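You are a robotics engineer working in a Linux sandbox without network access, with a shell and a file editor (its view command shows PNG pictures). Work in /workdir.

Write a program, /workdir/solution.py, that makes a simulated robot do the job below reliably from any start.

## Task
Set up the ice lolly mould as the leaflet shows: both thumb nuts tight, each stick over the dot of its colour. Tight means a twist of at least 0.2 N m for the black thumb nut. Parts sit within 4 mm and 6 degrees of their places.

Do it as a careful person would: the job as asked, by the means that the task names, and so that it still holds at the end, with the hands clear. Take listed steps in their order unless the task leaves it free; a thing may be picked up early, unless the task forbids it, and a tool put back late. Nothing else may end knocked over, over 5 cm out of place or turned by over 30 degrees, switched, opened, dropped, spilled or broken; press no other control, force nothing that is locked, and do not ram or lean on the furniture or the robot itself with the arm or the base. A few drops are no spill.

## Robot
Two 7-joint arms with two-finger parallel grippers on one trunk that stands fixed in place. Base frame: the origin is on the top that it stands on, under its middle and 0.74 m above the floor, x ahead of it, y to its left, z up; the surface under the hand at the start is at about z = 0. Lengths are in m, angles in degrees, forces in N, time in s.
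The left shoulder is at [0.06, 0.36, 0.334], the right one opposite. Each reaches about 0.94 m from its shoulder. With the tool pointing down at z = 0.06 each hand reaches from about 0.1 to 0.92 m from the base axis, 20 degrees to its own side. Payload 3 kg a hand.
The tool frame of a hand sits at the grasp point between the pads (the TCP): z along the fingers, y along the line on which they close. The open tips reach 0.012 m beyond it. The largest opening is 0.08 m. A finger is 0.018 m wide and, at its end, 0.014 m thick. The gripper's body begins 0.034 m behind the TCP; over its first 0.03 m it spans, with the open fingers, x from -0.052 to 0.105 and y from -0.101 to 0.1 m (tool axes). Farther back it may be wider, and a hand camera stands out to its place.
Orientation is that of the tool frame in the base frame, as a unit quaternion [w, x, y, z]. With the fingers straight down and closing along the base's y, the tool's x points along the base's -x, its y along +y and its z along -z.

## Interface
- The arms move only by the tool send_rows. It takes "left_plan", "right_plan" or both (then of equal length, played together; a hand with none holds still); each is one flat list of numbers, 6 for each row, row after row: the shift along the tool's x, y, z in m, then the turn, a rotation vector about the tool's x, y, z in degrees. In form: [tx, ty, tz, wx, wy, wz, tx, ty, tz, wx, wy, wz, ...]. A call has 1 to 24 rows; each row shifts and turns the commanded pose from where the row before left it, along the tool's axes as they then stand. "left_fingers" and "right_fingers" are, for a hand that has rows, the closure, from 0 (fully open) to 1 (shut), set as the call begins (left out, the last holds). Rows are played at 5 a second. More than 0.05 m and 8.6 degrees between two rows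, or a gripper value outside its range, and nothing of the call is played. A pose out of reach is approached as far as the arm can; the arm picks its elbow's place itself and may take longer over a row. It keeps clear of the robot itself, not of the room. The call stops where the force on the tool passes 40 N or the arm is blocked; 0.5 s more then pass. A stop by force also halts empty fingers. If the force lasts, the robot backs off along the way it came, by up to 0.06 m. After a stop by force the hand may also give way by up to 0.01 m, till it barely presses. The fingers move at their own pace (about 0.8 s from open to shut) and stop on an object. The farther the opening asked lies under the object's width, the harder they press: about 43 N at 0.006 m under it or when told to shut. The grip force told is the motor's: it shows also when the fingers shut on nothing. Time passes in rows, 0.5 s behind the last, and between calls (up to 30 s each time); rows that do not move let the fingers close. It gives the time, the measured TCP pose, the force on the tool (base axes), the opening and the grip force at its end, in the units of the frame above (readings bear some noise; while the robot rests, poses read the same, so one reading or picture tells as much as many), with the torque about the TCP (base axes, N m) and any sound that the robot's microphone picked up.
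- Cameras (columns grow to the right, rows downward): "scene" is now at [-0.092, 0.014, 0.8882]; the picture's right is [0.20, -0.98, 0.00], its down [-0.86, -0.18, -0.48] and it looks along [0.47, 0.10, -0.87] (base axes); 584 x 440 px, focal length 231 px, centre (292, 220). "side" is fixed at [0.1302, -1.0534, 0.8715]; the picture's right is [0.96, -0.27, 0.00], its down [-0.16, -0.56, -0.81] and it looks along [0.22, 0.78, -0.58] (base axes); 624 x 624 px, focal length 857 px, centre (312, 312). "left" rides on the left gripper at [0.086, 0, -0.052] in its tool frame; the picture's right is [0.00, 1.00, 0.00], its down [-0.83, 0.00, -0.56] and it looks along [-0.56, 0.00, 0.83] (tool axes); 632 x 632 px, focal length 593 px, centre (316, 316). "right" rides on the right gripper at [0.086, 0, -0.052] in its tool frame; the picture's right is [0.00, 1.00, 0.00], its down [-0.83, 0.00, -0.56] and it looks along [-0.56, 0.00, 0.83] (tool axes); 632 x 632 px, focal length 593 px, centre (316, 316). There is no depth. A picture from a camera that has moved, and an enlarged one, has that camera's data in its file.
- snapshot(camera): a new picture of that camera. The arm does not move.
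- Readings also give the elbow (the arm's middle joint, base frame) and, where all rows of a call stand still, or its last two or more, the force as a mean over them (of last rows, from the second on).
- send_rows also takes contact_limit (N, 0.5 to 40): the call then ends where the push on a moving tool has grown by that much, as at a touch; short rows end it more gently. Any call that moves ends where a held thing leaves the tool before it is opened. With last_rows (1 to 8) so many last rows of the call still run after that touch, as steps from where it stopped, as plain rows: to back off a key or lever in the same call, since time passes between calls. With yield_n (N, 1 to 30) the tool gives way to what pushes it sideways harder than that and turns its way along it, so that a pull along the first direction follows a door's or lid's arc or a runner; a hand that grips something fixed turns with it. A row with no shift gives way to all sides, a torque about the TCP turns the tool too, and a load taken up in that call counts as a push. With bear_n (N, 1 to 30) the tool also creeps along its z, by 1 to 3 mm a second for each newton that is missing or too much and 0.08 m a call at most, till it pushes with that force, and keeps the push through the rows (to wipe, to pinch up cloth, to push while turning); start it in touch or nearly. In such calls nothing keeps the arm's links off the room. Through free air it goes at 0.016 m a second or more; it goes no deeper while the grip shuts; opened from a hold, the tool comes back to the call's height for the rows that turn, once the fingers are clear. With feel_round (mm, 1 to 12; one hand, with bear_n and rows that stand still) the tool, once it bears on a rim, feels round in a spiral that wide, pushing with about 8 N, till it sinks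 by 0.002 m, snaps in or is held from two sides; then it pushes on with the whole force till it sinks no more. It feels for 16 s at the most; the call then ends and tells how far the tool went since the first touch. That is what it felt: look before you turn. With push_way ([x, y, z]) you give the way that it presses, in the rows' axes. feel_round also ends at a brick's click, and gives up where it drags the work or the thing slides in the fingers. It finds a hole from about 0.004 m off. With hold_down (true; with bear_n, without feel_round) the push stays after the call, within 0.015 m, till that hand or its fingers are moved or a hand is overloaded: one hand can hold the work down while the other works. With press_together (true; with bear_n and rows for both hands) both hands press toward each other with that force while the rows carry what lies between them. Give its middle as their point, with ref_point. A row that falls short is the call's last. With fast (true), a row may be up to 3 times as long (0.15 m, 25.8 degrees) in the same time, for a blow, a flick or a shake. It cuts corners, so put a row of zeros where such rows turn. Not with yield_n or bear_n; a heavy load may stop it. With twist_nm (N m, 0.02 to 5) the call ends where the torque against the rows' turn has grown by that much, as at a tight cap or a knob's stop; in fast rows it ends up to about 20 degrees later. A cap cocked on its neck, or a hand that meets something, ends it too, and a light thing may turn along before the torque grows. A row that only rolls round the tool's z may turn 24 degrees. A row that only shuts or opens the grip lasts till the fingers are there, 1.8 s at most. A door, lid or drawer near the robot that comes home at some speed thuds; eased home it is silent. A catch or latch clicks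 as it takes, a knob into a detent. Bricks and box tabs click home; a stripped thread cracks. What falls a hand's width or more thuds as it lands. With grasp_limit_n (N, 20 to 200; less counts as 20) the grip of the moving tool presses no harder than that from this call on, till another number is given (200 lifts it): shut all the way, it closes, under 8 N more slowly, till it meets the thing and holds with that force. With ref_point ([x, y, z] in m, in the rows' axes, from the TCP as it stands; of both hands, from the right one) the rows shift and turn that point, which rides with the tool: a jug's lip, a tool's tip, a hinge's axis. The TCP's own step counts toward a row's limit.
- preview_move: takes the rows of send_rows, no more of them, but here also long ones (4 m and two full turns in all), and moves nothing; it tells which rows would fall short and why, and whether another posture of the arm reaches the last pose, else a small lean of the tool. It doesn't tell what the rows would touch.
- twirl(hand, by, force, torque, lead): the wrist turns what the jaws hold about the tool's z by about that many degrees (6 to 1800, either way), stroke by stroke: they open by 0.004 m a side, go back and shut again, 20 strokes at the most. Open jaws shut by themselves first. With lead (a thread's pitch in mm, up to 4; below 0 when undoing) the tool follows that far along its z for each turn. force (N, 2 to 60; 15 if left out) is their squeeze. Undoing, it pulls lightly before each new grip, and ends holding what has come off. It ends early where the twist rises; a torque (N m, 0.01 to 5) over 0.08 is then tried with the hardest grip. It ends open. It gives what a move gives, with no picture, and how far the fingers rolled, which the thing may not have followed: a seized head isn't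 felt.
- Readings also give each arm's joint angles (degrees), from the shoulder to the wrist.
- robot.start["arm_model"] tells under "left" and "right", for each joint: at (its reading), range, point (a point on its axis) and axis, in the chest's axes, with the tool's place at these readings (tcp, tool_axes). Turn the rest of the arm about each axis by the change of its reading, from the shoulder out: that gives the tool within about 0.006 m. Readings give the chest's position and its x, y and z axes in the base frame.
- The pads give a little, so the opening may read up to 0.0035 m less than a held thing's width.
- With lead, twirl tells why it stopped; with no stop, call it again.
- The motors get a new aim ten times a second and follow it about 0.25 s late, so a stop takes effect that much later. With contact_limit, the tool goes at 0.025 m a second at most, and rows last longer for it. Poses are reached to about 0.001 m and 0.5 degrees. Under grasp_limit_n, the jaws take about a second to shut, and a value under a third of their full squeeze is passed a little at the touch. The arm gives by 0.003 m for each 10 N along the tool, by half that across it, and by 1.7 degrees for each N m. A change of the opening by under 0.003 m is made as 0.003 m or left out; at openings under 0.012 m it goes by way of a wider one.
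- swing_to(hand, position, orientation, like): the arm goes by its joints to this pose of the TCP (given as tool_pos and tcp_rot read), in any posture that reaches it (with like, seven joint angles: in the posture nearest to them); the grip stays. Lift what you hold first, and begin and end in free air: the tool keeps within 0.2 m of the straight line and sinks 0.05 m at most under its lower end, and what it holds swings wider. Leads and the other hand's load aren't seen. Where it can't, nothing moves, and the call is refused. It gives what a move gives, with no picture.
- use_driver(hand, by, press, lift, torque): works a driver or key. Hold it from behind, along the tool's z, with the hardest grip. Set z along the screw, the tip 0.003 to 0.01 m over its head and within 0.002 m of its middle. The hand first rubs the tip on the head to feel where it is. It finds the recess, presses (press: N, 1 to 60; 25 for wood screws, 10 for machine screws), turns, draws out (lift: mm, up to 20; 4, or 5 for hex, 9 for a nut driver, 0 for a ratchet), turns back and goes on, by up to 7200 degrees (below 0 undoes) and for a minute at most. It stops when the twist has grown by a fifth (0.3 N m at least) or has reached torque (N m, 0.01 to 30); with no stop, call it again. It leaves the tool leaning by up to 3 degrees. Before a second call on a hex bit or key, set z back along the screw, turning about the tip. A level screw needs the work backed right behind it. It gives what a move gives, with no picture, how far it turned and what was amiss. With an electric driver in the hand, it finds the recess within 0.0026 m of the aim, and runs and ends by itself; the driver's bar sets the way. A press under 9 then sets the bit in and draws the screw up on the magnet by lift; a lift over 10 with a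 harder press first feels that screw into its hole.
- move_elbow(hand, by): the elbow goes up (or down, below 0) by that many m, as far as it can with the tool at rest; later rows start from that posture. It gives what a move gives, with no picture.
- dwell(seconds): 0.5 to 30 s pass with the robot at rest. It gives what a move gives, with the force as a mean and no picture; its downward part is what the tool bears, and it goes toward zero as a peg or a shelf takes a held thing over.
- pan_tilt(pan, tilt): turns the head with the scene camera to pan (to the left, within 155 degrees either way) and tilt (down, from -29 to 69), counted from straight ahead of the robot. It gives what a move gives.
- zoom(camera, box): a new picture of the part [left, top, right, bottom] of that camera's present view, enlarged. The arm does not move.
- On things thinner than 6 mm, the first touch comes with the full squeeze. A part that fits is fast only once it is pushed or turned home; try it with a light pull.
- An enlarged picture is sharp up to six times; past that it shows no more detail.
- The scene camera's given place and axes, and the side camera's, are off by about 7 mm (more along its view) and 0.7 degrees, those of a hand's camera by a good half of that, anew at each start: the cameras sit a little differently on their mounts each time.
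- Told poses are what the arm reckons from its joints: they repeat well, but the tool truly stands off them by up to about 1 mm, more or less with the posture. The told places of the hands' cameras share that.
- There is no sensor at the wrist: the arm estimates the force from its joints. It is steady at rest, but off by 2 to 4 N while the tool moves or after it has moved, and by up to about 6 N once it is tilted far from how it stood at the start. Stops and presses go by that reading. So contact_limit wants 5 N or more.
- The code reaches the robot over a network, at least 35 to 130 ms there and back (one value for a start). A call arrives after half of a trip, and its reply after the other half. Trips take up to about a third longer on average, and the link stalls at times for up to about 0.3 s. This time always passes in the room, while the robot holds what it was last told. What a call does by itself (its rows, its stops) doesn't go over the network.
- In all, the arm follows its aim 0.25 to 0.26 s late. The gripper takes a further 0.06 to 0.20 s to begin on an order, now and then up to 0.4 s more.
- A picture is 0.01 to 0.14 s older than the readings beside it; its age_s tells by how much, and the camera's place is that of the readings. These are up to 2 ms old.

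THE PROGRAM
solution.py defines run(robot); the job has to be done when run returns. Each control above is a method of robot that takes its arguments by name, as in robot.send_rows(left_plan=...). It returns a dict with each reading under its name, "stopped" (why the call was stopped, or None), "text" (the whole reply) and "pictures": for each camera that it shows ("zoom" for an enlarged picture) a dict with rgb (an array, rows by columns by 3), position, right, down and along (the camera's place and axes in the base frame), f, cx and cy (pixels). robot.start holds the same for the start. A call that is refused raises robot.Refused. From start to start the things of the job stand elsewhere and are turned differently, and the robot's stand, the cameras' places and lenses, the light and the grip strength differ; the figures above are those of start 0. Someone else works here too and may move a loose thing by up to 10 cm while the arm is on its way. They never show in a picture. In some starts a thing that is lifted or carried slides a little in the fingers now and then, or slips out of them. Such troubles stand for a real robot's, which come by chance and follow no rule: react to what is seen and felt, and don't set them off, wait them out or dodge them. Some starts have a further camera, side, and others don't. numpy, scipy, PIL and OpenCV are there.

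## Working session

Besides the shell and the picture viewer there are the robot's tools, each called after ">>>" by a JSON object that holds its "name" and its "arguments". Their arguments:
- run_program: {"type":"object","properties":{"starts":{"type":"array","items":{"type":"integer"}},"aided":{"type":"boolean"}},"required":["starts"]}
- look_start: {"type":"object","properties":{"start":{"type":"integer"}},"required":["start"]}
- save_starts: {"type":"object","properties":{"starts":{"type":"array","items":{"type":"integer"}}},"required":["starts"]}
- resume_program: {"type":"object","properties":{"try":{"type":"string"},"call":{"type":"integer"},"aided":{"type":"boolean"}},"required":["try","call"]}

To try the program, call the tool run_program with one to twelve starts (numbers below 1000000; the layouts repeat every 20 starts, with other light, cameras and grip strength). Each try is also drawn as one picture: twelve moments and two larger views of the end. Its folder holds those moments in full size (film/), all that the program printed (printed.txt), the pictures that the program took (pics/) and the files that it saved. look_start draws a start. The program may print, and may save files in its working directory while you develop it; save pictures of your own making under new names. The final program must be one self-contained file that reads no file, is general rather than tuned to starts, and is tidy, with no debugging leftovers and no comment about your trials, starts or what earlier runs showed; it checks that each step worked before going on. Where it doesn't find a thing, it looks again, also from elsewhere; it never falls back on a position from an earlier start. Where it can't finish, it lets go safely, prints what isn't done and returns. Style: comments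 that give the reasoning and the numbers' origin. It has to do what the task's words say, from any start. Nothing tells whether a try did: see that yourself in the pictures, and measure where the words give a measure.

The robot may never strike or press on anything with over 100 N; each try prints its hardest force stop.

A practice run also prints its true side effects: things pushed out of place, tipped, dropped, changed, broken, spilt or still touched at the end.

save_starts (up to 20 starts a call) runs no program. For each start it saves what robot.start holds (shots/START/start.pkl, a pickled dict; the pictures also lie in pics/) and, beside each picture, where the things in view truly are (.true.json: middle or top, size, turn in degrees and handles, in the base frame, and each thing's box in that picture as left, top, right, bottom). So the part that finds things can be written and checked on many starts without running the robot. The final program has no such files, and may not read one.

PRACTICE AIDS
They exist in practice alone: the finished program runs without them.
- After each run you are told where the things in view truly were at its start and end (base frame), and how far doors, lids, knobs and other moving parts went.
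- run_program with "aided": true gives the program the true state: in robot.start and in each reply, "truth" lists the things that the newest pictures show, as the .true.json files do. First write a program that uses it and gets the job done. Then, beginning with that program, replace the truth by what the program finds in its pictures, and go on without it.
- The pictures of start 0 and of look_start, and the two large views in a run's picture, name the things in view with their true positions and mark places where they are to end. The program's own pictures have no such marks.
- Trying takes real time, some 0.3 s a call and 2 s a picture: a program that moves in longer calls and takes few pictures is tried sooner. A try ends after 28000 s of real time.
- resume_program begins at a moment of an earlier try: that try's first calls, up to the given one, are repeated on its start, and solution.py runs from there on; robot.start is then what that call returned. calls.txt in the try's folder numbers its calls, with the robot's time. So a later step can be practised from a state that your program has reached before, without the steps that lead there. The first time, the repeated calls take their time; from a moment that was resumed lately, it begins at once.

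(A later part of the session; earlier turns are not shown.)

>>> {"name": "run_program", "arguments": {"starts": [160,161,162,163,164,165,166,167,168,169,174,176], "aided": true}}

```text
start 160: the program ran to its end; ended at 1642 s after 901 calls; force stops 0; side effects: none; picture: runs/034_start160/film.png
truly, at the start (base frame, m): lolly mould frame middle [0.291, 0.13, 0.056], turned -90.0 degrees; lolly mould cup middle [0.406, 0.235, 0.041], turned -138.0 degrees; lolly stick middle [0.317, -0.189, 0.055], turned -76.0 degrees; lolly mould cup middle [0.184, 0.13, 0.041], turned -27.0 degrees; lolly stick middle [0.38, -0.112, 0.055], turned -76.0 degrees; lolly mould cup middle [0.47, 0.14, 0.041], turned -50.0 degrees; lolly stick middle [0.331, -0.248, 0.055], turned -76.0 degrees; lolly mould cup middle [0.232, 0.587, 0.041], turned -52.0 degrees; lolly stick middle [0.394, -0.17, 0.055], turned -76.0 degrees; lolly mould cup middle [0.149, 0.223, 0.041], turned 168.0 degrees; lolly stick middle [0.409, -0.228, 0.055], turned -76.0 degrees; lolly mould cup middle [0.531, 0.546, 0.041], turned 179.0 degrees; lolly stick middle [0.302, -0.131, 0.055], turned -76.0 degrees; stick guide bar middle [0.327, -0.313, 0.034], turned 14.0 degrees; black thumb nut middle [0.203, -0.169, 0.028], turned -76.0 degrees; black thumb nut middle [0.223, -0.247, 0.028], turned -76.0 degrees
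truly, at the end (base frame, m): lolly mould frame middle [0.29, 0.129, 0.056], turned -90.0 degrees; lolly mould cup middle [0.29, 0.147, 0.05], turned -90.0 degrees; lolly stick middle [0.291, 0.11, 0.09], turned 90.0 degrees; lolly mould cup middle [0.289, 0.111, 0.05], turned -90.0 degrees; lolly stick middle [0.29, 0.182, 0.09], turned -91.0 degrees; lolly mould cup middle [0.29, 0.183, 0.05], turned -90.0 degrees; lolly stick middle [0.289, 0.074, 0.09], turned -91.0 degrees; lolly mould cup middle [0.289, 0.076, 0.05], turned 90.0 degrees; lolly stick middle [0.292, 0.219, 0.09], turned 89.0 degrees; lolly mould cup middle [0.29, 0.219, 0.05], turned 90.0 degrees; lolly stick middle [0.29, 0.147, 0.09], turned -90.0 degrees; lolly mould cup middle [0.29, 0.04, 0.05], turned 89.0 degrees; lolly stick middle [0.29, 0.038, 0.09], turned 89.0 degrees; stick guide bar middle [0.29, 0.128, 0.095], turned 89.0 degrees; black thumb nut middle [0.291, 0.255, 0.107], turned 79.0 degrees; black thumb nut middle [0.29, 0.003, 0.107], turned 60.0 degrees
INJECT c
Trouble: the cup slipped out of the fingers.
INJECT n
Trouble: the thumb nut slipped out of the fingers.
The mould is set up, and both nuts are tight.

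start 161: the program ran to its end; ended at 1730 s after 985 calls; force stops 0; side effects: none; picture: runs/034_start161/film.png
truly, at the start (base frame, m): lolly mould frame middle [0.281, -0.211, 0.056], turned -88.0 degrees; lolly mould cup middle [0.122, -0.101, 0.041], turned 158.0 degrees; lolly stick middle [0.34, -0.493, 0.055], turned -78.0 degrees; lolly mould cup middle [0.127, 0.231, 0.041], turned -61.0 degrees; lolly stick middle [0.407, -0.419, 0.055], turned -78.0 degrees; lolly mould cup middle [0.407, -0.252, 0.041], turned 86.0 degrees; lolly stick middle [0.352, -0.552, 0.055], turned -78.0 degrees; lolly mould cup middle [0.524, 0.299, 0.041], turned 100.0 degrees; lolly stick middle [0.419, -0.477, 0.055], turned -78.0 degrees; lolly mould cup middle [0.141, 0.056, 0.041], turned -129.0 degrees; lolly stick middle [0.431, -0.536, 0.055], turned -78.0 degrees; lolly mould cup middle [0.312, 0.335, 0.041], turned 28.0 degrees; lolly stick middle [0.328, -0.435, 0.055], turned -78.0 degrees; stick guide bar middle [0.345, -0.618, 0.034], turned 12.0 degrees; black thumb nut middle [0.228, -0.468, 0.028], turned -78.0 degrees; black thumb nut middle [0.244, -0.547, 0.028], turned -78.0 degrees
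truly, at the end (base frame, m): lolly mould frame middle [0.279, -0.21, 0.056], turned -88.0 degrees; lolly mould cup middle [0.281, -0.264, 0.05], turned -88.0 degrees; lolly stick middle [0.28, -0.227, 0.09], turned -89.0 degrees; lolly mould cup middle [0.278, -0.156, 0.05], turned 92.0 degrees; lolly stick middle [0.278, -0.155, 0.09], turned -89.0 degrees; lolly mould cup middle [0.279, -0.192, 0.05], turned 91.0 degrees; lolly stick middle [0.278, -0.191, 0.09], turned -89.0 degrees; lolly stick middle [0.278, -0.119, 0.09], turned -89.0 degrees; lolly mould cup middle [0.282, -0.3, 0.05], turned -88.0 degrees; lolly stick middle [0.28, -0.262, 0.09], turned -89.0 degrees; lolly mould cup middle [0.276, -0.12, 0.05], turned -88.0 degrees; lolly stick middle [0.282, -0.299, 0.09], turned 92.0 degrees; stick guide bar middle [0.279, -0.209, 0.095], turned 91.0 degrees; black thumb nut middle [0.276, -0.084, 0.107], turned -100.0 degrees; black thumb nut middle [0.283, -0.336, 0.107], turned 27.0 degrees; pistachio praline middle [0.325, 0.9, 0.016], turned -50.0 degrees
INJECT c
Trouble: the cup slipped out of the fingers.
INJECT s
Trouble: the yellow stick slipped out of the fingers.
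The mould is set up, and both nuts are tight.

start 162: the program ran to its end; ended at 2044 s after 1125 calls; force stops 0; side effects: none; picture: runs/034_start162/film.png
truly, at the start (base frame, m): lolly mould frame middle [0.315, 0.151, 0.056], turned 5.0 degrees; lolly mould cup middle [0.475, 0.329, 0.041], turned 24.0 degrees; lolly stick middle [0.325, -0.098, 0.055], turned -105.0 degrees; lolly mould cup middle [0.285, 0.53, 0.045], turned -90.0 degrees; lolly stick middle [0.418, -0.06, 0.055], turned -105.0 degrees; lolly mould cup middle [0.286, 0.317, 0.041], turned -90.0 degrees; lolly stick middle [0.31, -0.156, 0.055], turned -105.0 degrees; lolly mould cup middle [0.339, 0.727, 0.041], turned -13.0 degrees; lolly stick middle [0.402, -0.118, 0.055], turned -105.0 degrees; lolly mould cup middle [0.485, 0.726, 0.041], turned 163.0 degrees; lolly stick middle [0.387, -0.176, 0.055], turned -105.0 degrees; lolly mould cup middle [0.513, 0.503, 0.041], turned 158.0 degrees; lolly stick middle [0.341, -0.04, 0.055], turned -105.0 degrees; stick guide bar middle [0.274, -0.211, 0.034], turned -15.0 degrees; black thumb nut middle [0.236, -0.025, 0.028], turned -105.0 degrees; black thumb nut middle [0.215, -0.102, 0.028], turned -105.0 degrees
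truly, at the end (base frame, m): lolly mould frame middle [0.315, 0.15, 0.056], turned 6.0 degrees; lolly mould cup middle [0.333, 0.152, 0.05], turned 6.0 degrees; lolly stick middle [0.334, 0.151, 0.09], turned 6.0 degrees; lolly mould cup middle [0.226, 0.141, 0.05], turned 5.0 degrees; lolly stick middle [0.263, 0.144, 0.09], turned 6.0 degrees; lolly mould cup middle [0.261, 0.144, 0.05], turned 5.0 degrees; lolly stick middle [0.369, 0.155, 0.09], turned -174.0 degrees; lolly mould cup middle [0.368, 0.156, 0.05], turned -174.0 degrees; lolly stick middle [0.226, 0.141, 0.09], turned 6.0 degrees; lolly mould cup middle [0.405, 0.16, 0.05], turned -175.0 degrees; lolly stick middle [0.298, 0.147, 0.09], turned 6.0 degrees; lolly mould cup middle [0.297, 0.148, 0.05], turned 5.0 degrees; lolly stick middle [0.406, 0.159, 0.09], turned 5.0 degrees; stick guide bar middle [0.316, 0.15, 0.095], turned -174.0 degrees; black thumb nut middle [0.441, 0.163, 0.107], turned 32.0 degrees; black thumb nut middle [0.19, 0.138, 0.107], turned -127.0 degrees
Trouble: the cup slipped out of the fingers.
INJECT c
Trouble: the cup slipped out of the fingers.
INJECT b
Trouble: the guide bar slipped out of the fingers.
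Trouble: the thumb nut has slid in the fingers.
The mould is set up, and both nuts are tight.

start 163: the program ran to its end; ended at 1717 s after 946 calls; force stops 0; side effects: none; picture: runs/034_start163/film.png
truly, at the start (base frame, m): lolly mould frame middle [0.22, 0.016, 0.056], turned 16.0 degrees; lolly mould cup middle [0.33, 0.531, 0.041], turned 74.0 degrees; lolly stick middle [0.335, -0.237, 0.055], turned -84.0 degrees; lolly mould cup middle [0.285, 0.33, 0.045], turned -90.0 degrees; lolly stick middle [0.408, -0.169, 0.055], turned -84.0 degrees; lolly mould cup middle [0.438, -0.046, 0.041], turned -154.0 degrees; lolly stick middle [0.341, -0.296, 0.055], turned -84.0 degrees; lolly mould cup middle [0.224, 0.158, 0.041], turned -101.0 degrees; lolly stick middle [0.415, -0.228, 0.055], turned -84.0 degrees; lolly mould cup middle [0.405, 0.33, 0.045], turned -90.0 degrees; lolly stick middle [0.421, -0.288, 0.055], turned -84.0 degrees; lolly mould cup middle [0.458, 0.023, 0.041], turned -110.0 degrees; lolly stick middle [0.329, -0.177, 0.055], turned -84.0 degrees; stick guide bar middle [0.328, -0.361, 0.034], turned 6.0 degrees; black thumb nut middle [0.226, -0.201, 0.028], turned -84.0 degrees; black thumb nut middle [0.234, -0.28, 0.028], turned -84.0 degrees
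truly, at the end (base frame, m): lolly mould frame middle [0.219, 0.017, 0.056], turned 16.0 degrees; lolly mould cup middle [0.133, -0.008, 0.05], turned 16.0 degrees; lolly stick middle [0.133, -0.008, 0.09], turned -164.0 degrees; lolly mould cup middle [0.168, 0.002, 0.05], turned 16.0 degrees; lolly stick middle [0.168, 0.002, 0.09], turned -164.0 degrees; lolly mould cup middle [0.305, 0.042, 0.05], turned -164.0 degrees; lolly stick middle [0.272, 0.033, 0.09], turned -164.0 degrees; lolly mould cup middle [0.202, 0.013, 0.05], turned 16.0 degrees; lolly stick middle [0.237, 0.023, 0.09], turned -164.0 degrees; lolly mould cup middle [0.271, 0.032, 0.05], turned 16.0 degrees; lolly stick middle [0.202, 0.013, 0.09], turned 16.0 degrees; lolly mould cup middle [0.237, 0.022, 0.05], turned -163.0 degrees; lolly stick middle [0.306, 0.042, 0.09], turned -164.0 degrees; stick guide bar middle [0.219, 0.017, 0.095], turned -164.0 degrees; black thumb nut middle [0.098, -0.018, 0.107], turned 172.0 degrees; black thumb nut middle [0.34, 0.052, 0.107], turned -168.0 degrees
INJECT n
Trouble: the thumb nut slipped out of the fingers.
INJECT s
Trouble: the yellow stick slipped out of the fingers.
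The mould is set up, and both nuts are tight.

start 164: the program ran to its end; ended at 1814 s after 985 calls; force stops 0; side effects: none; picture: runs/034_start164/film.png
truly, at the start (base frame, m): lolly mould frame middle [0.254, -0.137, 0.056], turned -7.0 degrees; lolly mould cup middle [0.435, 0.319, 0.041], turned -103.0 degrees; lolly stick middle [0.348, -0.403, 0.055], turned -111.0 degrees; lolly mould cup middle [0.175, 0.055, 0.041], turned -91.0 degrees; lolly stick middle [0.444, -0.375, 0.055], turned -111.0 degrees; lolly mould cup middle [0.103, -0.014, 0.041], turned -86.0 degrees; lolly stick middle [0.327, -0.46, 0.055], turned -111.0 degrees; lolly mould cup middle [0.333, 0.35, 0.041], turned -166.0 degrees; lolly stick middle [0.423, -0.431, 0.055], turned -111.0 degrees; lolly mould cup middle [0.405, 0.13, 0.045], turned -90.0 degrees; lolly stick middle [0.402, -0.488, 0.055], turned -111.0 degrees; lolly mould cup middle [0.459, -0.13, 0.041], turned -97.0 degrees; lolly stick middle [0.369, -0.347, 0.055], turned -111.0 degrees; stick guide bar middle [0.286, -0.511, 0.034], turned -21.0 degrees; black thumb nut middle [0.266, -0.322, 0.028], turned -111.0 degrees; black thumb nut middle [0.238, -0.397, 0.028], turned -111.0 degrees
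truly, at the end (base frame, m): lolly mould frame middle [0.254, -0.135, 0.056], turned -9.0 degrees; lolly mould cup middle [0.165, -0.122, 0.05], turned 172.0 degrees; lolly stick middle [0.272, -0.139, 0.09], turned -9.0 degrees; lolly mould cup middle [0.308, -0.143, 0.05], turned 172.0 degrees; lolly stick middle [0.343, -0.149, 0.09], turned 172.0 degrees; lolly mould cup middle [0.201, -0.127, 0.05], turned 171.0 degrees; lolly stick middle [0.237, -0.133, 0.09], turned -9.0 degrees; lolly mould cup middle [0.343, -0.148, 0.05], turned 172.0 degrees; lolly stick middle [0.166, -0.122, 0.09], turned 172.0 degrees; lolly mould cup middle [0.236, -0.133, 0.05], turned -9.0 degrees; lolly stick middle [0.309, -0.144, 0.09], turned -8.0 degrees; lolly mould cup middle [0.272, -0.138, 0.05], turned 172.0 degrees; lolly stick middle [0.201, -0.127, 0.09], turned 171.0 degrees; stick guide bar middle [0.255, -0.136, 0.095], turned -9.0 degrees; black thumb nut middle [0.129, -0.116, 0.107], turned -132.0 degrees; black thumb nut middle [0.379, -0.154, 0.107], turned 173.0 degrees
INJECT c
Trouble: the cup slipped out of the fingers.
INJECT s
Trouble: the pink stick slipped out of the fingers.
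The mould is set up, and both nuts are tight.

start 165: the program ran to its end; ended at 1929 s after 1072 calls; force stops 0; side effects: none; picture: runs/034_start165/film.png
truly, at the start (base frame, m): lolly mould frame middle [0.201, 0.149, 0.056], turned -172.0 degrees; lolly mould cup middle [0.263, 0.37, 0.041], turned 160.0 degrees; lolly stick middle [0.313, -0.087, 0.055], turned -89.0 degrees; lolly mould cup middle [0.307, 0.528, 0.045], turned -90.0 degrees; lolly stick middle [0.391, -0.025, 0.055], turned -89.0 degrees; lolly mould cup middle [0.466, 0.212, 0.041], turned -124.0 degrees; lolly stick middle [0.314, -0.147, 0.055], turned -89.0 degrees; lolly mould cup middle [0.153, 0.486, 0.041], turned 105.0 degrees; lolly stick middle [0.392, -0.085, 0.055], turned -89.0 degrees; lolly mould cup middle [0.356, 0.332, 0.041], turned -120.0 degrees; lolly stick middle [0.394, -0.145, 0.055], turned -89.0 degrees; lolly mould cup middle [0.321, 0.687, 0.041], turned -167.0 degrees; lolly stick middle [0.311, -0.027, 0.055], turned -89.0 degrees; stick guide bar middle [0.295, -0.21, 0.034], turned 1.0 degrees; black thumb nut middle [0.207, -0.042, 0.028], turned -89.0 degrees; black thumb nut middle [0.208, -0.122, 0.028], turned -89.0 degrees
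truly, at the end (base frame, m): lolly mould frame middle [0.197, 0.142, 0.056], turned -170.0 degrees; lolly mould cup middle [0.144, 0.133, 0.05], turned -170.0 degrees; lolly stick middle [0.286, 0.159, 0.09], turned 11.0 degrees; lolly mould cup middle [0.285, 0.158, 0.05], turned -170.0 degrees; lolly stick middle [0.108, 0.126, 0.09], turned -169.0 degrees; lolly mould cup middle [0.215, 0.145, 0.05], turned -169.0 degrees; lolly stick middle [0.144, 0.133, 0.09], turned 11.0 degrees; lolly mould cup middle [0.109, 0.126, 0.05], turned 10.0 degrees; lolly stick middle [0.179, 0.14, 0.09], turned 11.0 degrees; lolly mould cup middle [0.18, 0.14, 0.05], turned 10.0 degrees; lolly stick middle [0.214, 0.146, 0.09], turned 11.0 degrees; lolly mould cup middle [0.25, 0.151, 0.05], turned -170.0 degrees; lolly stick middle [0.25, 0.152, 0.09], turned 11.0 degrees; stick guide bar middle [0.197, 0.143, 0.095], turned 10.0 degrees; black thumb nut middle [0.321, 0.165, 0.107], turned -85.0 degrees; black thumb nut middle [0.073, 0.119, 0.107], turned -93.0 degrees
INJECT b
Trouble: the guide bar slipped out of the fingers.
INJECT n
Trouble: the thumb nut slipped out of the fingers.
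Trouble: the fingers met something on the way to the thumb nut.
Trouble: the fingers met something on the way to the thumb nut.
Trouble: the fingers met something on the way to the thumb nut.
Trouble: the thumb nut does not go in.
The mould is set up, and both nuts are tight.

start 166: the program ran to its end; ended at 1942 s after 1086 calls; force stops 0; side effects: none; picture: runs/034_start166/film.png
truly, at the start (base frame, m): lolly mould frame middle [0.35, 0.23, 0.056], turned -90.0 degrees; lolly mould cup middle [0.528, 0.547, 0.041], turned -78.0 degrees; lolly stick middle [0.331, -0.063, 0.055], turned -100.0 degrees; lolly mould cup middle [0.398, 0.74, 0.041], turned -69.0 degrees; lolly stick middle [0.42, -0.017, 0.055], turned -100.0 degrees; lolly mould cup middle [0.18, 0.453, 0.041], turned 145.0 degrees; lolly stick middle [0.321, -0.122, 0.055], turned -100.0 degrees; lolly mould cup middle [0.153, 0.69, 0.041], turned -56.0 degrees; lolly stick middle [0.41, -0.076, 0.055], turned -100.0 degrees; lolly mould cup middle [0.222, 0.2, 0.041], turned 46.0 degrees; lolly stick middle [0.4, -0.135, 0.055], turned -100.0 degrees; lolly mould cup middle [0.477, 0.202, 0.041], turned -22.0 degrees; lolly stick middle [0.341, -0.004, 0.055], turned -100.0 degrees; stick guide bar middle [0.291, -0.18, 0.034], turned -10.0 degrees; black thumb nut middle [0.236, 0.002, 0.028], turned -100.0 degrees; black thumb nut middle [0.222, -0.077, 0.028], turned -100.0 degrees
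truly, at the end (base frame, m): lolly mould frame middle [0.348, 0.229, 0.056], turned -92.0 degrees; lolly mould cup middle [0.345, 0.139, 0.05], turned 87.0 degrees; lolly stick middle [0.348, 0.211, 0.09], turned 88.0 degrees; lolly mould cup middle [0.347, 0.175, 0.05], turned -92.0 degrees; lolly stick middle [0.35, 0.283, 0.09], turned -93.0 degrees; lolly mould cup middle [0.352, 0.319, 0.05], turned 88.0 degrees; lolly stick middle [0.349, 0.247, 0.09], turned -92.0 degrees; lolly mould cup middle [0.347, 0.211, 0.05], turned 88.0 degrees; lolly stick middle [0.352, 0.319, 0.09], turned -92.0 degrees; lolly mould cup middle [0.349, 0.247, 0.05], turned 88.0 degrees; lolly stick middle [0.346, 0.175, 0.09], turned 87.0 degrees; lolly mould cup middle [0.35, 0.283, 0.05], turned -93.0 degrees; lolly stick middle [0.345, 0.139, 0.09], turned 88.0 degrees; stick guide bar middle [0.349, 0.228, 0.095], turned 88.0 degrees; black thumb nut middle [0.353, 0.355, 0.107], turned 146.0 degrees; black thumb nut middle [0.344, 0.103, 0.107], turned 45.0 degrees
INJECT n
Trouble: the thumb nut slipped out of the fingers.
INJECT n
Trouble: the thumb nut slipped out of the fingers.
Trouble: no loose thumb nut was found.
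The mould is set up, and both nuts are tight.

start 167: the program ran to its end; ended at 1815 s after 992 calls; force stops 0; side effects: none; picture: runs/034_start167/film.png
truly, at the start (base frame, m): lolly mould frame middle [0.297, 0.0, 0.056], turned -93.0 degrees; lolly mould cup middle [0.15, 0.147, 0.041], turned -176.0 degrees; lolly stick middle [0.37, -0.268, 0.055], turned -89.0 degrees; lolly mould cup middle [0.16, 0.046, 0.041], turned -25.0 degrees; lolly stick middle [0.449, -0.207, 0.055], turned -89.0 degrees; lolly mould cup middle [0.472, 0.004, 0.041], turned -3.0 degrees; lolly stick middle [0.371, -0.328, 0.055], turned -89.0 degrees; lolly mould cup middle [0.468, 0.522, 0.041], turned 36.0 degrees; lolly stick middle [0.45, -0.267, 0.055], turned -89.0 degrees; lolly mould cup middle [0.509, 0.289, 0.041], turned -169.0 degrees; lolly stick middle [0.451, -0.327, 0.055], turned -89.0 degrees; lolly mould cup middle [0.441, -0.072, 0.041], turned 7.0 degrees; lolly stick middle [0.369, -0.208, 0.055], turned -89.0 degrees; stick guide bar middle [0.352, -0.391, 0.034], turned 1.0 degrees; black thumb nut middle [0.265, -0.222, 0.028], turned -89.0 degrees; black thumb nut middle [0.266, -0.302, 0.028], turned -89.0 degrees
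truly, at the end (base frame, m): lolly mould frame middle [0.293, 0.0, 0.056], turned -95.0 degrees; lolly mould cup middle [0.284, -0.09, 0.05], turned -96.0 degrees; lolly stick middle [0.302, 0.09, 0.09], turned -96.0 degrees; lolly mould cup middle [0.302, 0.09, 0.05], turned 85.0 degrees; lolly stick middle [0.285, -0.089, 0.09], turned 84.0 degrees; lolly mould cup middle [0.298, 0.053, 0.05], turned -96.0 degrees; lolly stick middle [0.288, -0.054, 0.09], turned -95.0 degrees; lolly mould cup middle [0.292, -0.018, 0.05], turned -95.0 degrees; lolly stick middle [0.292, -0.018, 0.09], turned 84.0 degrees; lolly mould cup middle [0.288, -0.054, 0.05], turned 85.0 degrees; lolly stick middle [0.295, 0.018, 0.09], turned -96.0 degrees; lolly mould cup middle [0.295, 0.018, 0.05], turned -95.0 degrees; lolly stick middle [0.299, 0.054, 0.09], turned 84.0 degrees; stick guide bar middle [0.294, 0.0, 0.095], turned 85.0 degrees; black thumb nut middle [0.305, 0.125, 0.107], turned 33.0 degrees; black thumb nut middle [0.281, -0.126, 0.107], turned 109.0 degrees
INJECT c
Trouble: the cup slipped out of the fingers.
Trouble: the cup slipped out of the fingers.
INJECT n
Trouble: the thumb nut slipped out of the fingers.
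The mould is set up, and both nuts are tight.

start 168: the program ran to its end; ended at 1884 s after 1036 calls; force stops 0; side effects: none; picture: runs/034_start168/film.png
truly, at the start (base frame, m): lolly mould frame middle [0.31, 0.203, 0.056], turned -91.0 degrees; lolly mould cup middle [0.285, 0.61, 0.045], turned -90.0 degrees; lolly stick middle [0.33, -0.092, 0.055], turned -93.0 degrees; lolly mould cup middle [0.353, 0.7, 0.041], turned -101.0 degrees; lolly stick middle [0.413, -0.036, 0.055], turned -93.0 degrees; lolly mould cup middle [0.436, 0.238, 0.041], turned 19.0 degrees; lolly stick middle [0.327, -0.152, 0.055], turned -93.0 degrees; lolly mould cup middle [0.439, 0.311, 0.041], turned 40.0 degrees; lolly stick middle [0.41, -0.096, 0.055], turned -93.0 degrees; lolly mould cup middle [0.405, 0.53, 0.045], turned -90.0 degrees; lolly stick middle [0.407, -0.156, 0.055], turned -93.0 degrees; lolly mould cup middle [0.405, 0.45, 0.045], turned -90.0 degrees; lolly stick middle [0.334, -0.032, 0.055], turned -93.0 degrees; stick guide bar middle [0.304, -0.213, 0.034], turned -3.0 degrees; black thumb nut middle [0.228, -0.039, 0.028], turned -93.0 degrees; black thumb nut middle [0.224, -0.119, 0.028], turned -93.0 degrees
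truly, at the end (base frame, m): lolly mould frame middle [0.31, 0.202, 0.056], turned -91.0 degrees; lolly mould cup middle [0.309, 0.149, 0.05], turned 89.0 degrees; lolly stick middle [0.309, 0.185, 0.09], turned -92.0 degrees; lolly mould cup middle [0.309, 0.22, 0.05], turned 89.0 degrees; lolly stick middle [0.309, 0.112, 0.09], turned 89.0 degrees; lolly mould cup middle [0.31, 0.256, 0.05], turned 89.0 degrees; lolly stick middle [0.309, 0.148, 0.09], turned -92.0 degrees; lolly mould cup middle [0.31, 0.292, 0.05], turned 89.0 degrees; lolly stick middle [0.311, 0.292, 0.09], turned -92.0 degrees; lolly mould cup middle [0.309, 0.113, 0.05], turned -91.0 degrees; lolly stick middle [0.31, 0.221, 0.09], turned 89.0 degrees; lolly mould cup middle [0.309, 0.185, 0.05], turned 89.0 degrees; lolly stick middle [0.311, 0.256, 0.09], turned 89.0 degrees; stick guide bar middle [0.31, 0.202, 0.095], turned 89.0 degrees; black thumb nut middle [0.311, 0.328, 0.107], turned -172.0 degrees; black thumb nut middle [0.309, 0.076, 0.107], turned -151.0 degrees
Trouble: the cup slipped out of the fingers.
INJECT b
Trouble: the guide bar slipped out of the fingers.
INJECT s
Trouble: the yellow stick slipped out of the fingers.
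The mould is set up, and both nuts are tight.

start 169: the program ran to its end; ended at 1474 s after 866 calls; force stops 0; side effects: none; picture: runs/034_start169/film.png
truly, at the start (base frame, m): lolly mould frame middle [0.268, -0.126, 0.056], turned -179.0 degrees; lolly mould cup middle [0.168, 0.021, 0.041], turned -75.0 degrees; lolly stick middle [0.346, -0.405, 0.055], turned -106.0 degrees; lolly mould cup middle [0.398, -0.001, 0.041], turned 162.0 degrees; lolly stick middle [0.44, -0.37, 0.055], turned -106.0 degrees; lolly mould cup middle [0.183, 0.206, 0.041], turned 3.0 degrees; lolly stick middle [0.329, -0.462, 0.055], turned -106.0 degrees; lolly mould cup middle [0.537, 0.409, 0.041], turned -3.0 degrees; lolly stick middle [0.423, -0.427, 0.055], turned -106.0 degrees; lolly mould cup middle [0.272, 0.02, 0.041], turned 89.0 degrees; lolly stick middle [0.406, -0.485, 0.055], turned -106.0 degrees; lolly mould cup middle [0.469, -0.05, 0.041], turned -5.0 degrees; lolly stick middle [0.363, -0.347, 0.055], turned -106.0 degrees; stick guide bar middle [0.292, -0.517, 0.034], turned -16.0 degrees; black thumb nut middle [0.259, -0.33, 0.028], turned -106.0 degrees; black thumb nut middle [0.236, -0.407, 0.028], turned -106.0 degrees
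truly, at the end (base frame, m): lolly mould frame middle [0.267, -0.124, 0.056], turned 180.0 degrees; lolly mould cup middle [0.213, -0.124, 0.05], turned 0.0 degrees; lolly stick middle [0.249, -0.124, 0.09], turned -2.0 degrees; lolly mould cup middle [0.249, -0.124, 0.05], turned 0.0 degrees; lolly stick middle [0.321, -0.125, 0.09], turned -2.0 degrees; lolly mould cup middle [0.357, -0.125, 0.05], turned 0.0 degrees; lolly stick middle [0.213, -0.124, 0.09], turned -2.0 degrees; lolly mould cup middle [0.321, -0.125, 0.05], turned 180.0 degrees; lolly stick middle [0.357, -0.125, 0.09], turned -1.0 degrees; lolly mould cup middle [0.285, -0.124, 0.05], turned 0.0 degrees; lolly stick middle [0.285, -0.125, 0.09], turned -1.0 degrees; lolly mould cup middle [0.177, -0.124, 0.05], turned 0.0 degrees; lolly stick middle [0.177, -0.123, 0.09], turned -180.0 degrees; stick guide bar middle [0.267, -0.124, 0.095], turned 0.0 degrees; black thumb nut middle [0.141, -0.124, 0.107], turned -95.0 degrees; black thumb nut middle [0.393, -0.125, 0.107], turned 79.0 degrees
INJECT c
Trouble: the cup slipped out of the fingers.
INJECT n
Trouble: the thumb nut slipped out of the fingers.
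The mould is set up, and both nuts are tight.

start 174: the program ran to its end; ended at 1932 s after 1044 calls; force stops 0; side effects: none; picture: runs/034_start174/film.png
truly, at the start (base frame, m): lolly mould frame middle [0.342, -0.119, 0.056], turned 175.0 degrees; lolly mould cup middle [0.28, 0.047, 0.041], turned -125.0 degrees; lolly stick middle [0.358, -0.375, 0.055], turned -111.0 degrees; lolly mould cup middle [0.381, 0.389, 0.041], turned 27.0 degrees; lolly stick middle [0.454, -0.348, 0.055], turned -111.0 degrees; lolly mould cup middle [0.205, -0.016, 0.041], turned 93.0 degrees; lolly stick middle [0.336, -0.431, 0.055], turned -111.0 degrees; lolly mould cup middle [0.405, 0.31, 0.045], turned -90.0 degrees; lolly stick middle [0.433, -0.404, 0.055], turned -111.0 degrees; lolly mould cup middle [0.236, 0.398, 0.041], turned 69.0 degrees; lolly stick middle [0.411, -0.46, 0.055], turned -111.0 degrees; lolly mould cup middle [0.442, 0.036, 0.041], turned 127.0 degrees; lolly stick middle [0.38, -0.319, 0.055], turned -111.0 degrees; stick guide bar middle [0.295, -0.483, 0.034], turned -21.0 degrees; black thumb nut middle [0.277, -0.293, 0.028], turned -111.0 degrees; black thumb nut middle [0.248, -0.368, 0.028], turned -111.0 degrees
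truly, at the end (base frame, m): lolly mould frame middle [0.342, -0.119, 0.056], turned 175.0 degrees; lolly mould cup middle [0.324, -0.117, 0.05], turned 174.0 degrees; lolly stick middle [0.325, -0.117, 0.09], turned 174.0 degrees; lolly mould cup middle [0.396, -0.123, 0.05], turned -5.0 degrees; lolly stick middle [0.395, -0.124, 0.09], turned -4.0 degrees; lolly mould cup middle [0.252, -0.11, 0.05], turned -5.0 degrees; lolly stick middle [0.288, -0.113, 0.09], turned -5.0 degrees; lolly mould cup middle [0.288, -0.114, 0.05], turned 175.0 degrees; lolly stick middle [0.432, -0.128, 0.09], turned -5.0 degrees; lolly mould cup middle [0.36, -0.12, 0.05], turned 176.0 degrees; lolly stick middle [0.36, -0.12, 0.09], turned -5.0 degrees; lolly mould cup middle [0.432, -0.127, 0.05], turned -5.0 degrees; lolly stick middle [0.253, -0.11, 0.09], turned -6.0 degrees; stick guide bar middle [0.342, -0.119, 0.095], turned -6.0 degrees; black thumb nut middle [0.467, -0.13, 0.107], turned -70.0 degrees; black thumb nut middle [0.216, -0.107, 0.107], turned -129.0 degrees
INJECT c
Trouble: the cup slipped out of the fingers.
INJECT c
Trouble: the cup slipped out of the fingers.
Trouble: the cup slipped out of the fingers.
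Trouble: the thumb nut is not where it was.
Trouble: the thumb nut has slid in the fingers.
The mould is set up, and both nuts are tight.

start 176: the program ran to its end; ended at 2136 s after 1223 calls; force stops 0; side effects: none; picture: runs/034_start176/film.png
truly, at the start (base frame, m): lolly mould frame middle [0.365, -0.234, 0.056], turned -87.0 degrees; lolly mould cup middle [0.328, 0.297, 0.041], turned 128.0 degrees; lolly stick middle [0.286, -0.542, 0.055], turned -100.0 degrees; lolly mould cup middle [0.108, -0.102, 0.041], turned -159.0 degrees; lolly stick middle [0.376, -0.497, 0.055], turned -100.0 degrees; lolly mould cup middle [0.236, -0.124, 0.041], turned -8.0 degrees; lolly stick middle [0.275, -0.601, 0.055], turned -100.0 degrees; lolly mould cup middle [0.355, 0.16, 0.045], turned -90.0 degrees; lolly stick middle [0.365, -0.556, 0.055], turned -100.0 degrees; lolly mould cup middle [0.207, -0.193, 0.041], turned -82.0 degrees; lolly stick middle [0.354, -0.615, 0.055], turned -100.0 degrees; lolly mould cup middle [0.173, -0.116, 0.041], turned -10.0 degrees; lolly stick middle [0.297, -0.483, 0.055], turned -100.0 degrees; stick guide bar middle [0.245, -0.659, 0.034], turned -10.0 degrees; black thumb nut middle [0.191, -0.477, 0.028], turned -100.0 degrees; black thumb nut middle [0.177, -0.555, 0.028], turned -100.0 degrees
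truly, at the end (base frame, m): lolly mould frame middle [0.362, -0.23, 0.056], turned -89.0 degrees; lolly mould cup middle [0.361, -0.14, 0.05], turned 91.0 degrees; lolly stick middle [0.364, -0.247, 0.09], turned -89.0 degrees; lolly mould cup middle [0.364, -0.32, 0.05], turned -89.0 degrees; lolly stick middle [0.362, -0.175, 0.09], turned -89.0 degrees; lolly mould cup middle [0.362, -0.213, 0.05], turned 91.0 degrees; lolly stick middle [0.364, -0.284, 0.09], turned 91.0 degrees; lolly mould cup middle [0.362, -0.248, 0.05], turned -89.0 degrees; lolly stick middle [0.361, -0.14, 0.09], turned -89.0 degrees; lolly mould cup middle [0.363, -0.284, 0.05], turned 91.0 degrees; lolly stick middle [0.363, -0.212, 0.09], turned 91.0 degrees; lolly mould cup middle [0.361, -0.176, 0.05], turned 90.0 degrees; lolly stick middle [0.365, -0.319, 0.09], turned -89.0 degrees; stick guide bar middle [0.363, -0.229, 0.095], turned 91.0 degrees; black thumb nut middle [0.364, -0.356, 0.107], turned -87.0 degrees; black thumb nut middle [0.36, -0.104, 0.107], turned -175.0 degrees
INJECT n
Trouble: the thumb nut slipped out of the fingers.
Trouble: the thumb nut is not where it was.
Trouble: no loose thumb nut was found.
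Trouble: the thumb nut has slid in the fingers.
INJECT s
Trouble: the green stick slipped out of the fingers.
The mould is set up, and both nuts are tight.
```

```bash
cd /workdir; cp final_032.py solution.py
```

```text
(no output)
```

```bash
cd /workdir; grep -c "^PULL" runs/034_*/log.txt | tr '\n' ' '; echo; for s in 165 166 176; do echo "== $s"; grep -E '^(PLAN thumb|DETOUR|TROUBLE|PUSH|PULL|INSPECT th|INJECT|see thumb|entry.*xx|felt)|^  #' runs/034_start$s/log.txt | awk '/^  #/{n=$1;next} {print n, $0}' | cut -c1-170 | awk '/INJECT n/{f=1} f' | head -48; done
```

```text
runs/034_start160/log.txt:0 runs/034_start161/log.txt:0 runs/034_start162/log.txt:0 runs/034_start163/log.txt:0 runs/034_start164/log.txt:2 runs/034_start165/log.txt:2 runs/034_start166/log.txt:2 runs/034_start167/log.txt:2 runs/034_start168/log.txt:2 runs/034_start169/log.txt:0 runs/034_start174/log.txt:0 runs/034_start176/log.txt:4 
== 165
#396 INJECT n (282.6 220.2 165.9 y143.0 t169.9)
#398 TROUBLE the thumb nut slipped out of the fingers
#431 INSPECT thumb nut [207. -41.  26.] 3 (185.3 -56.6 84.4 y-179.3 t124.1) 0.2
#445 INSPECT thumb nut [283. 220.  30.] 3 (284.6 221.8 15.7 y-91.9 t0.9) 0.74
#445 PLAN thumb nut right 1.1 0.0 0 0 1 (0.0 0.0 -13.0 y60.0 t0.0) (206.8 -41.3 35.0 y149.8 t0.0)
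#450 see thumb nut (206.8 -41.3 35.0 y149.8 t0.0) (207.0 -41.1 35.4 y150.3 t0.0) 0.73 True
#453 see thumb nut (207.0 -41.1 35.4 y150.3 t0.0) (206.4 -41.5 34.4 y144.3 t0.0) 0.9 True
#553 PLAN thumb nut right 6.5 3.2 45 0 0 (0.0 0.0 -11.0 y180.0 t0.0) (284.6 221.9 15.0 y-91.9 t0.0)
#557 see thumb nut (284.6 221.9 15.0 y-91.9 t0.0) (284.3 222.0 15.7 y-94.2 t0.0) 0.67 True
#560 see thumb nut (284.3 222.0 15.7 y-94.2 t0.0) (284.2 221.7 15.8 y-97.8 t0.0) 0.83 True
#561 TROUBLE the fingers met something on the way to the thumb nut
#592 PLAN thumb nut right 6.7 2.9 40 0 0 (0.0 0.0 -13.0 y-165.0 t0.0) (284.3 221.7 15.9 y-94.4 t0.0)
#597 see thumb nut (284.3 221.7 15.9 y-94.4 t0.0) (284.5 221.8 16.2 y-92.5 t0.0) 0.65 True
#600 see thumb nut (284.5 221.8 16.2 y-92.5 t0.0) (284.4 222.0 15.5 y-94.5 t0.0) 0.66 True
#601 TROUBLE the fingers met something on the way to the thumb nut
#633 PLAN thumb nut right 8.4 4.9 45 0 0 (0.0 0.0 -11.0 y-175.0 t0.0) (284.4 221.9 15.6 y-93.7 t0.0)
#637 see thumb nut (284.4 221.9 15.6 y-93.7 t0.0) (284.4 222.0 16.1 y-94.7 t0.0) 0.67 True
#640 see thumb nut (284.4 222.0 16.1 y-94.7 t0.0) (284.4 221.8 15.8 y-93.2 t0.0) 0.84 True
#641 TROUBLE the fingers met something on the way to the thumb nut
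#672 PLAN thumb nut right 9.3 3.3 45 0 0 (0.0 0.0 -11.0 y-165.0 t0.0) (284.4 221.8 15.9 y-94.0 t0.0)
#677 see thumb nut (284.4 221.8 15.9 y-94.0 t0.0) (284.2 222.0 16.5 y-95.4 t0.0) 0.62 True
#680 see thumb nut (284.2 222.0 16.5 y-95.4 t0.0) (284.2 221.6 15.9 y-96.5 t0.0) 0.82 True
#696 felt 2.6
#705 felt 2.2
#720 felt 2.3
#729 felt 2.1
#738 felt 2.1
#740 TROUBLE the thumb nut does not go in
#750 DETOUR thumb nut right 0 5.2 45 True (0.0 0.0 -11.0 y-165.0 t0.0) (110.1 185.1 365.1 y136.8 t35.0) (390.0 160.0 15.0 y165.0 t0.0)
#761 PLAN thumb nut right 1.4 1.8 -20 0 0 (0.0 0.0 -13.0 y15.0 t0.0) (390.0 160.0 15.0 y165.0 t0.0)
#765 see thumb nut (390.0 160.0 15.0 y165.0 t0.0) (390.9 160.7 15.2 y160.6 t0.0) 0.78 True
#768 see thumb nut (390.9 160.7 15.2 y160.6 t0.0) (390.8 160.6 15.1 y160.9 t0.0) 0.63 True
#786 felt 4.4
== 166
#313 INJECT n (407.2 141.0 164.8 y-150.3 t179.8)
#315 TROUBLE the thumb nut slipped out of the fingers
#345 INSPECT thumb nut [235.   2.  25.] 3 (215.5 17.6 84.2 y162.6 t123.5) 0.17
#357 INSPECT thumb nut [465. 116.  20.] 3 (465.0 116.7 -0.3 y148.1 t178.7) 0.98
#357 PLAN thumb nut left 0.1 0.0 0 0 0 (0.0 0.0 -13.0 y60.0 t0.0) (235.8 2.0 35.1 y-120.0 t0.0)
#361 see thumb nut (235.8 2.0 35.1 y-120.0 t0.0) (235.7 1.7 35.2 y-119.0 t0.0) 0.83 True
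#364 see thumb nut (235.7 1.7 35.2 y-119.0 t0.0) (235.5 1.8 35.2 y-116.5 t0.0) 0.8 True
#373 INJECT n (416.8 141.9 165.2 y179.5 t179.6)
#375 TROUBLE the thumb nut slipped out of the fingers
#407 INSPECT thumb nut [517. 879.  24.] 3 (492.5 924.1 108.5 y43.9 t22.0) 0.26
#417 INSPECT thumb nut [416. 142.  30.] 3 (413.1 143.8 15.8 y154.0 t34.9) 0.5
#426 INSPECT thumb nut [390. 230.  20.] 3 (359.0 253.5 91.9 y126.1 t82.1) 0.3
#435 INSPECT thumb nut [310. 230.  20.] 3 (362.5 256.9 73.1 y92.5 t116.0) 0.37
#435 DETOUR thumb nut right 2.0 2.0 0 True (0.0 0.0 -2.0 y15.0 t180.0) (465.1 116.8 0.0 y148.1 t180.0) (240.0 100.0 0.0 y15.0 t180.0)
#442 see thumb nut (465.1 116.8 0.0 y148.1 t180.0) (464.9 116.2 0.1 y145.0 t180.0) 0.89 True
#445 see thumb nut (464.9 116.2 0.0 y145.0 t180.0) (464.5 116.4 -0.4 y139.9 t180.0) 0.81 True
#470 INSPECT thumb nut [240. 100.  20.] 3 (239.5 100.1 0.2 y155.2 t179.2) 1.0
#470 DETOUR thumb nut left 5.5 2.9 -20 True (0.0 0.0 -2.0 y120.0 t180.0) (239.6 100.2 0.0 y155.2 t180.0) (431.6 -290.0 12.5 y-78.8 t110.0)
#478 see thumb nut (239.6 100.2 0.0 y155.2 t180.0) (239.5 100.3 -0.5 y154.2 t180.0) 0.94 True
#481 see thumb nut (239.5 100.3 0.0 y154.2 t180.0) (240.2 100.8 -1.1 y153.3 t180.0) 0.73 True
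#512 INSPECT thumb nut [ 425. -290.   20.] 3 (429.7 -291.0 13.3 y37.7 t88.7) 0.84
#512 PLAN thumb nut right 5.1 3.1 -45 0 0 (0.0 0.0 -11.0 y0.0 t0.0) (429.7 -291.0 13.4 y-7.2 t90.0)
#516 see thumb nut (429.7 -291.0 13.4 y-7.2 t90.0) (430.2 -291.1 13.1 y-7.4 t90.0) 0.71 True
#519 see thumb nut (430.2 -291.1 13.4 y-7.3 t90.0) (430.1 -291.3 12.2 y-142.7 t90.0) 0.69 True
#636 TROUBLE no loose thumb nut was found
#667 INSPECT thumb nut [ 425. -290.   20.] 3 (433.8 -224.1 31.6 y-16.0 t96.4) 0.18
#676 INSPECT thumb nut [240. 100.  20.] 3 (274.1 74.1 91.7 y-94.7 t75.7) 0.25
#688 INSPECT thumb nut [416. 142.  30.] 3 (416.5 142.6 14.8 y118.8 t4.3) 0.5
#697 INSPECT thumb nut [390. 229.  20.] 3 (340.6 216.2 90.4 y-16.4 t90.4) 0.32
#697 PULL 0 right 0 (0.0 0.0 -13.0 y-75.0 t0.0) (349.7 229.2 0.0 y89.5 t0.0) (328.7 231.2 0.0 y79.9 t0.0)
#726 INSPECT thumb nut [379. 179.  20.] 3 (416.2 142.6 15.4 y23.5 t2.6) 0.98
#726 PLAN thumb nut right 0.0 0.9 0 0 1 (0.0 0.0 -13.0 y120.0 t0.0) (415.8 142.6 15.0 y23.5 t0.0)
#734 see thumb nut (415.8 142.6 15.0 y23.5 t0.0) (415.8 141.9 15.4 y23.0 t0.0) 0.88 True
#737 see thumb nut (415.8 141.9 15.4 y23.0 t0.0) (415.7 142.1 15.3 y28.4 t0.0) 0.76 True
#751 felt 3.4
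#840 PULL 0 right 0 (0.0 0.0 -13.0 y105.0 t0.0) (329.0 230.3 0.0 y80.0 t0.0) (349.7 229.2 0.0 y89.5 t0.0)
== 176
#283 INJECT n (318.4 -325.5 166.8 y-176.7 t159.9)
#285 TROUBLE the thumb nut slipped out of the fingers
#319 INSPECT thumb nut [ 191. -477.   27.] 2 (200.7 -480.1 37.0 y-114.4 t137.6) 0.29
#332 INSPECT thumb nut [ 318. -326.   30.] 3 (301.4 -328.1 149.6 y-1.3 t75.0) 0.26
#341 INSPECT thumb nut [ 404. -232.   20.] 3 (355.9 -248.6 93.9 y120.8 t52.4) 0.27
#350 INSPECT thumb nut [ 324. -236.   20.] 3 (340.9 -191.9 91.7 y-172.7 t51.1) 0.22
#359 PLAN thumb nut right 11.4 5.0 50 0 1 (0.0 0.0 -11.0 y-175.0 t0.0) (190.7 -476.7 34.9 y58.9 t0.0)
#365 see thumb nut (190.7 -476.7 34.9 y58.9 t0.0) (191.1 -476.9 34.9 y61.3 t0.0) 0.9 True
#368 see thumb nut (191.1 -476.9 34.9 y61.3 t0.0) (191.1 -476.9 34.9 y61.3 t0.0) 0.0 False
#368 see thumb nut (191.1 -476.9 34.9 y61.3 t0.0) (191.1 -476.9 34.9 y61.3 t0.0) 0.0 False
#368 TROUBLE the thumb nut is not where it was
#405 INSPECT thumb nut [ 187. -572.   27.] 3 (187.5 -572.3 35.0 y-89.9 t1.0) 0.86
#414 INSPECT thumb nut [ 187. -572.   27.] 3 (185.8 -567.9 50.9 y27.0 t16.5) 0.22
#424 INSPECT thumb nut [ 191. -477.   27.] 2 (200.9 -558.4 42.2 y75.4 t145.6) 0.24
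#437 INSPECT thumb nut [ 318. -326.   30.] 3 (327.8 -323.9 13.4 y-179.9 t25.3) 0.35
#446 INSPECT thumb nut [ 360. -609.   24.] 3 (349.4 -620.7 87.8 y119.1 t91.2) 0.22
#446 PLAN thumb nut right 3.6 1.3 20 0 0 (0.0 0.0 -13.0 y60.0 t0.0) (187.5 -572.4 35.0 y-89.9 t0.0)
#452 see thumb nut (187.5 -572.4 35.0 y-89.9 t0.0) (187.5 -572.6 35.7 y-91.0 t0.0) 1.0 True
#455 see thumb nut (187.5 -572.6 35.7 y-91.0 t0.0) (187.7 -572.5 35.4 y-91.5 t0.0) 0.82 True
#608 TROUBLE no loose thumb nut was found
#639 INSPECT thumb nut [ 403. -232.   20.] 3 (370.5 -211.6 89.7 y90.3 t83.1) 0.24
#648 INSPECT thumb nut [ 323. -236.   20.] 3 (371.8 -180.7 83.6 y159.0 t24.7) 0.29
#657 INSPECT thumb nut [ 408. -332.   20.] 3 (384.7 -282.5 109.5 y-150.2 t79.5) 0.17
#666 INSPECT thumb nut [ 399. -132.   20.] 3 (342.8 -146.6 79.5 y1.9 t112.9) 0.16
#666 PULL 0 left 0 (0.0 0.0 -13.0 y105.0 t0.0) (363.2 -233.9 0.0 y92.7 t0.0) (328.3 -230.6 0.0 y76.7 t0.0)
#695 INSPECT thumb nut [ 396. -282.   20.] 3 (461.9 -238.6 106.4 y-128.4 t103.9) 0.16
#695 PULL 0 left 0 (0.0 0.0 -13.0 y165.0 t0.0) (328.8 -229.6 0.0 y77.3 t0.0) (363.2 -233.9 0.0 y92.7 t0.0)
#714 PULL 1 left 0 (0.0 0.0 -13.0 y60.0 t0.0) (360.7 -233.8 0.0 y91.8 t0.0) (381.7 -234.9 0.0 y82.2 t0.0)
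#739 INSPECT thumb nut [ 332. -285.   20.] 3 (279.4 -315.7 0.7 y-123.3 t176.5) 0.92
#739 DETOUR thumb nut left 6.6 2.3 -20 True (0.0 0.0 -2.0 y-105.0 t180.0) (279.2 -316.1 0.0 y-123.3 t180.0) (455.8 330.1 12.6 y144.8 t110.0)
#748 see thumb nut (279.2 -316.1 0.0 y-123.3 t180.0) (278.9 -315.8 0.2 y-125.5 t180.0) 0.97 True
#751 see thumb nut (278.9 -315.8 0.0 y-125.5 t180.0) (280.2 -316.2 -0.5 y-121.2 t180.0) 0.67 True
#777 INSPECT thumb nut [452. 324.  20.] 3 (443.1 297.7 15.2 y-175.6 t1.3) 0.97
#777 PULL 1 left 0 (0.0 0.0 -13.0 y-60.0 t0.0) (381.2 -233.0 0.0 y82.9 t0.0) (360.7 -233.8 0.0 y91.8 t0.0)
#790 PLAN thumb nut left 0.5 0.0 0 0 1 (0.0 0.0 -13.0 y0.0 t0.0) (443.0 297.8 15.0 y-175.6 t0.0)
#794 see thumb nut (443.0 297.8 15.0 y-175.6 t0.0) (443.3 297.8 15.6 y-172.2 t0.0) 0.86 True
#797 see thumb nut (443.3 297.8 15.6 y-172.2 t0.0) (443.3 297.8 15.4 y-165.2 t0.0) 0.76 True
#809 TROUBLE the thumb nut has slid in the fingers
#822 DETOUR thumb nut left 0 0.0 0 True (0.0 0.0 -13.0 y0.0 t0.0) (453.1 -203.4 368.5 y-162.9 t10.4) (180.0 -100.0 15.0 y150.0 t0.0)
#843 INSPECT thumb nut [ 180. -100.   20.] 3 (180.5 -100.7 15.2 y-113.6 t1.4) 0.95
#843 PLAN thumb nut left 0.0 0.0 0 0 1 (0.0 0.0 -13.0 y30.0 t0.0) (180.6 -100.6 15.0 y-113.6 t0.0)
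#847 see thumb nut (180.6 -100.6 15.0 y-113.6 t0.0) (180.6 -100.1 15.5 y-114.7 t0.0) 0.86 True
#850 see thumb nut (180.6 -100.1 15.5 y-114.7 t0.0) (180.7 -100.6 15.2 y-111.9 t0.0) 0.89 True
#1152 INJECT s (353.9 -465.5 277.1 y-178.3 t170.7)
#1154 TROUBLE the green stick slipped out of the fingers
```

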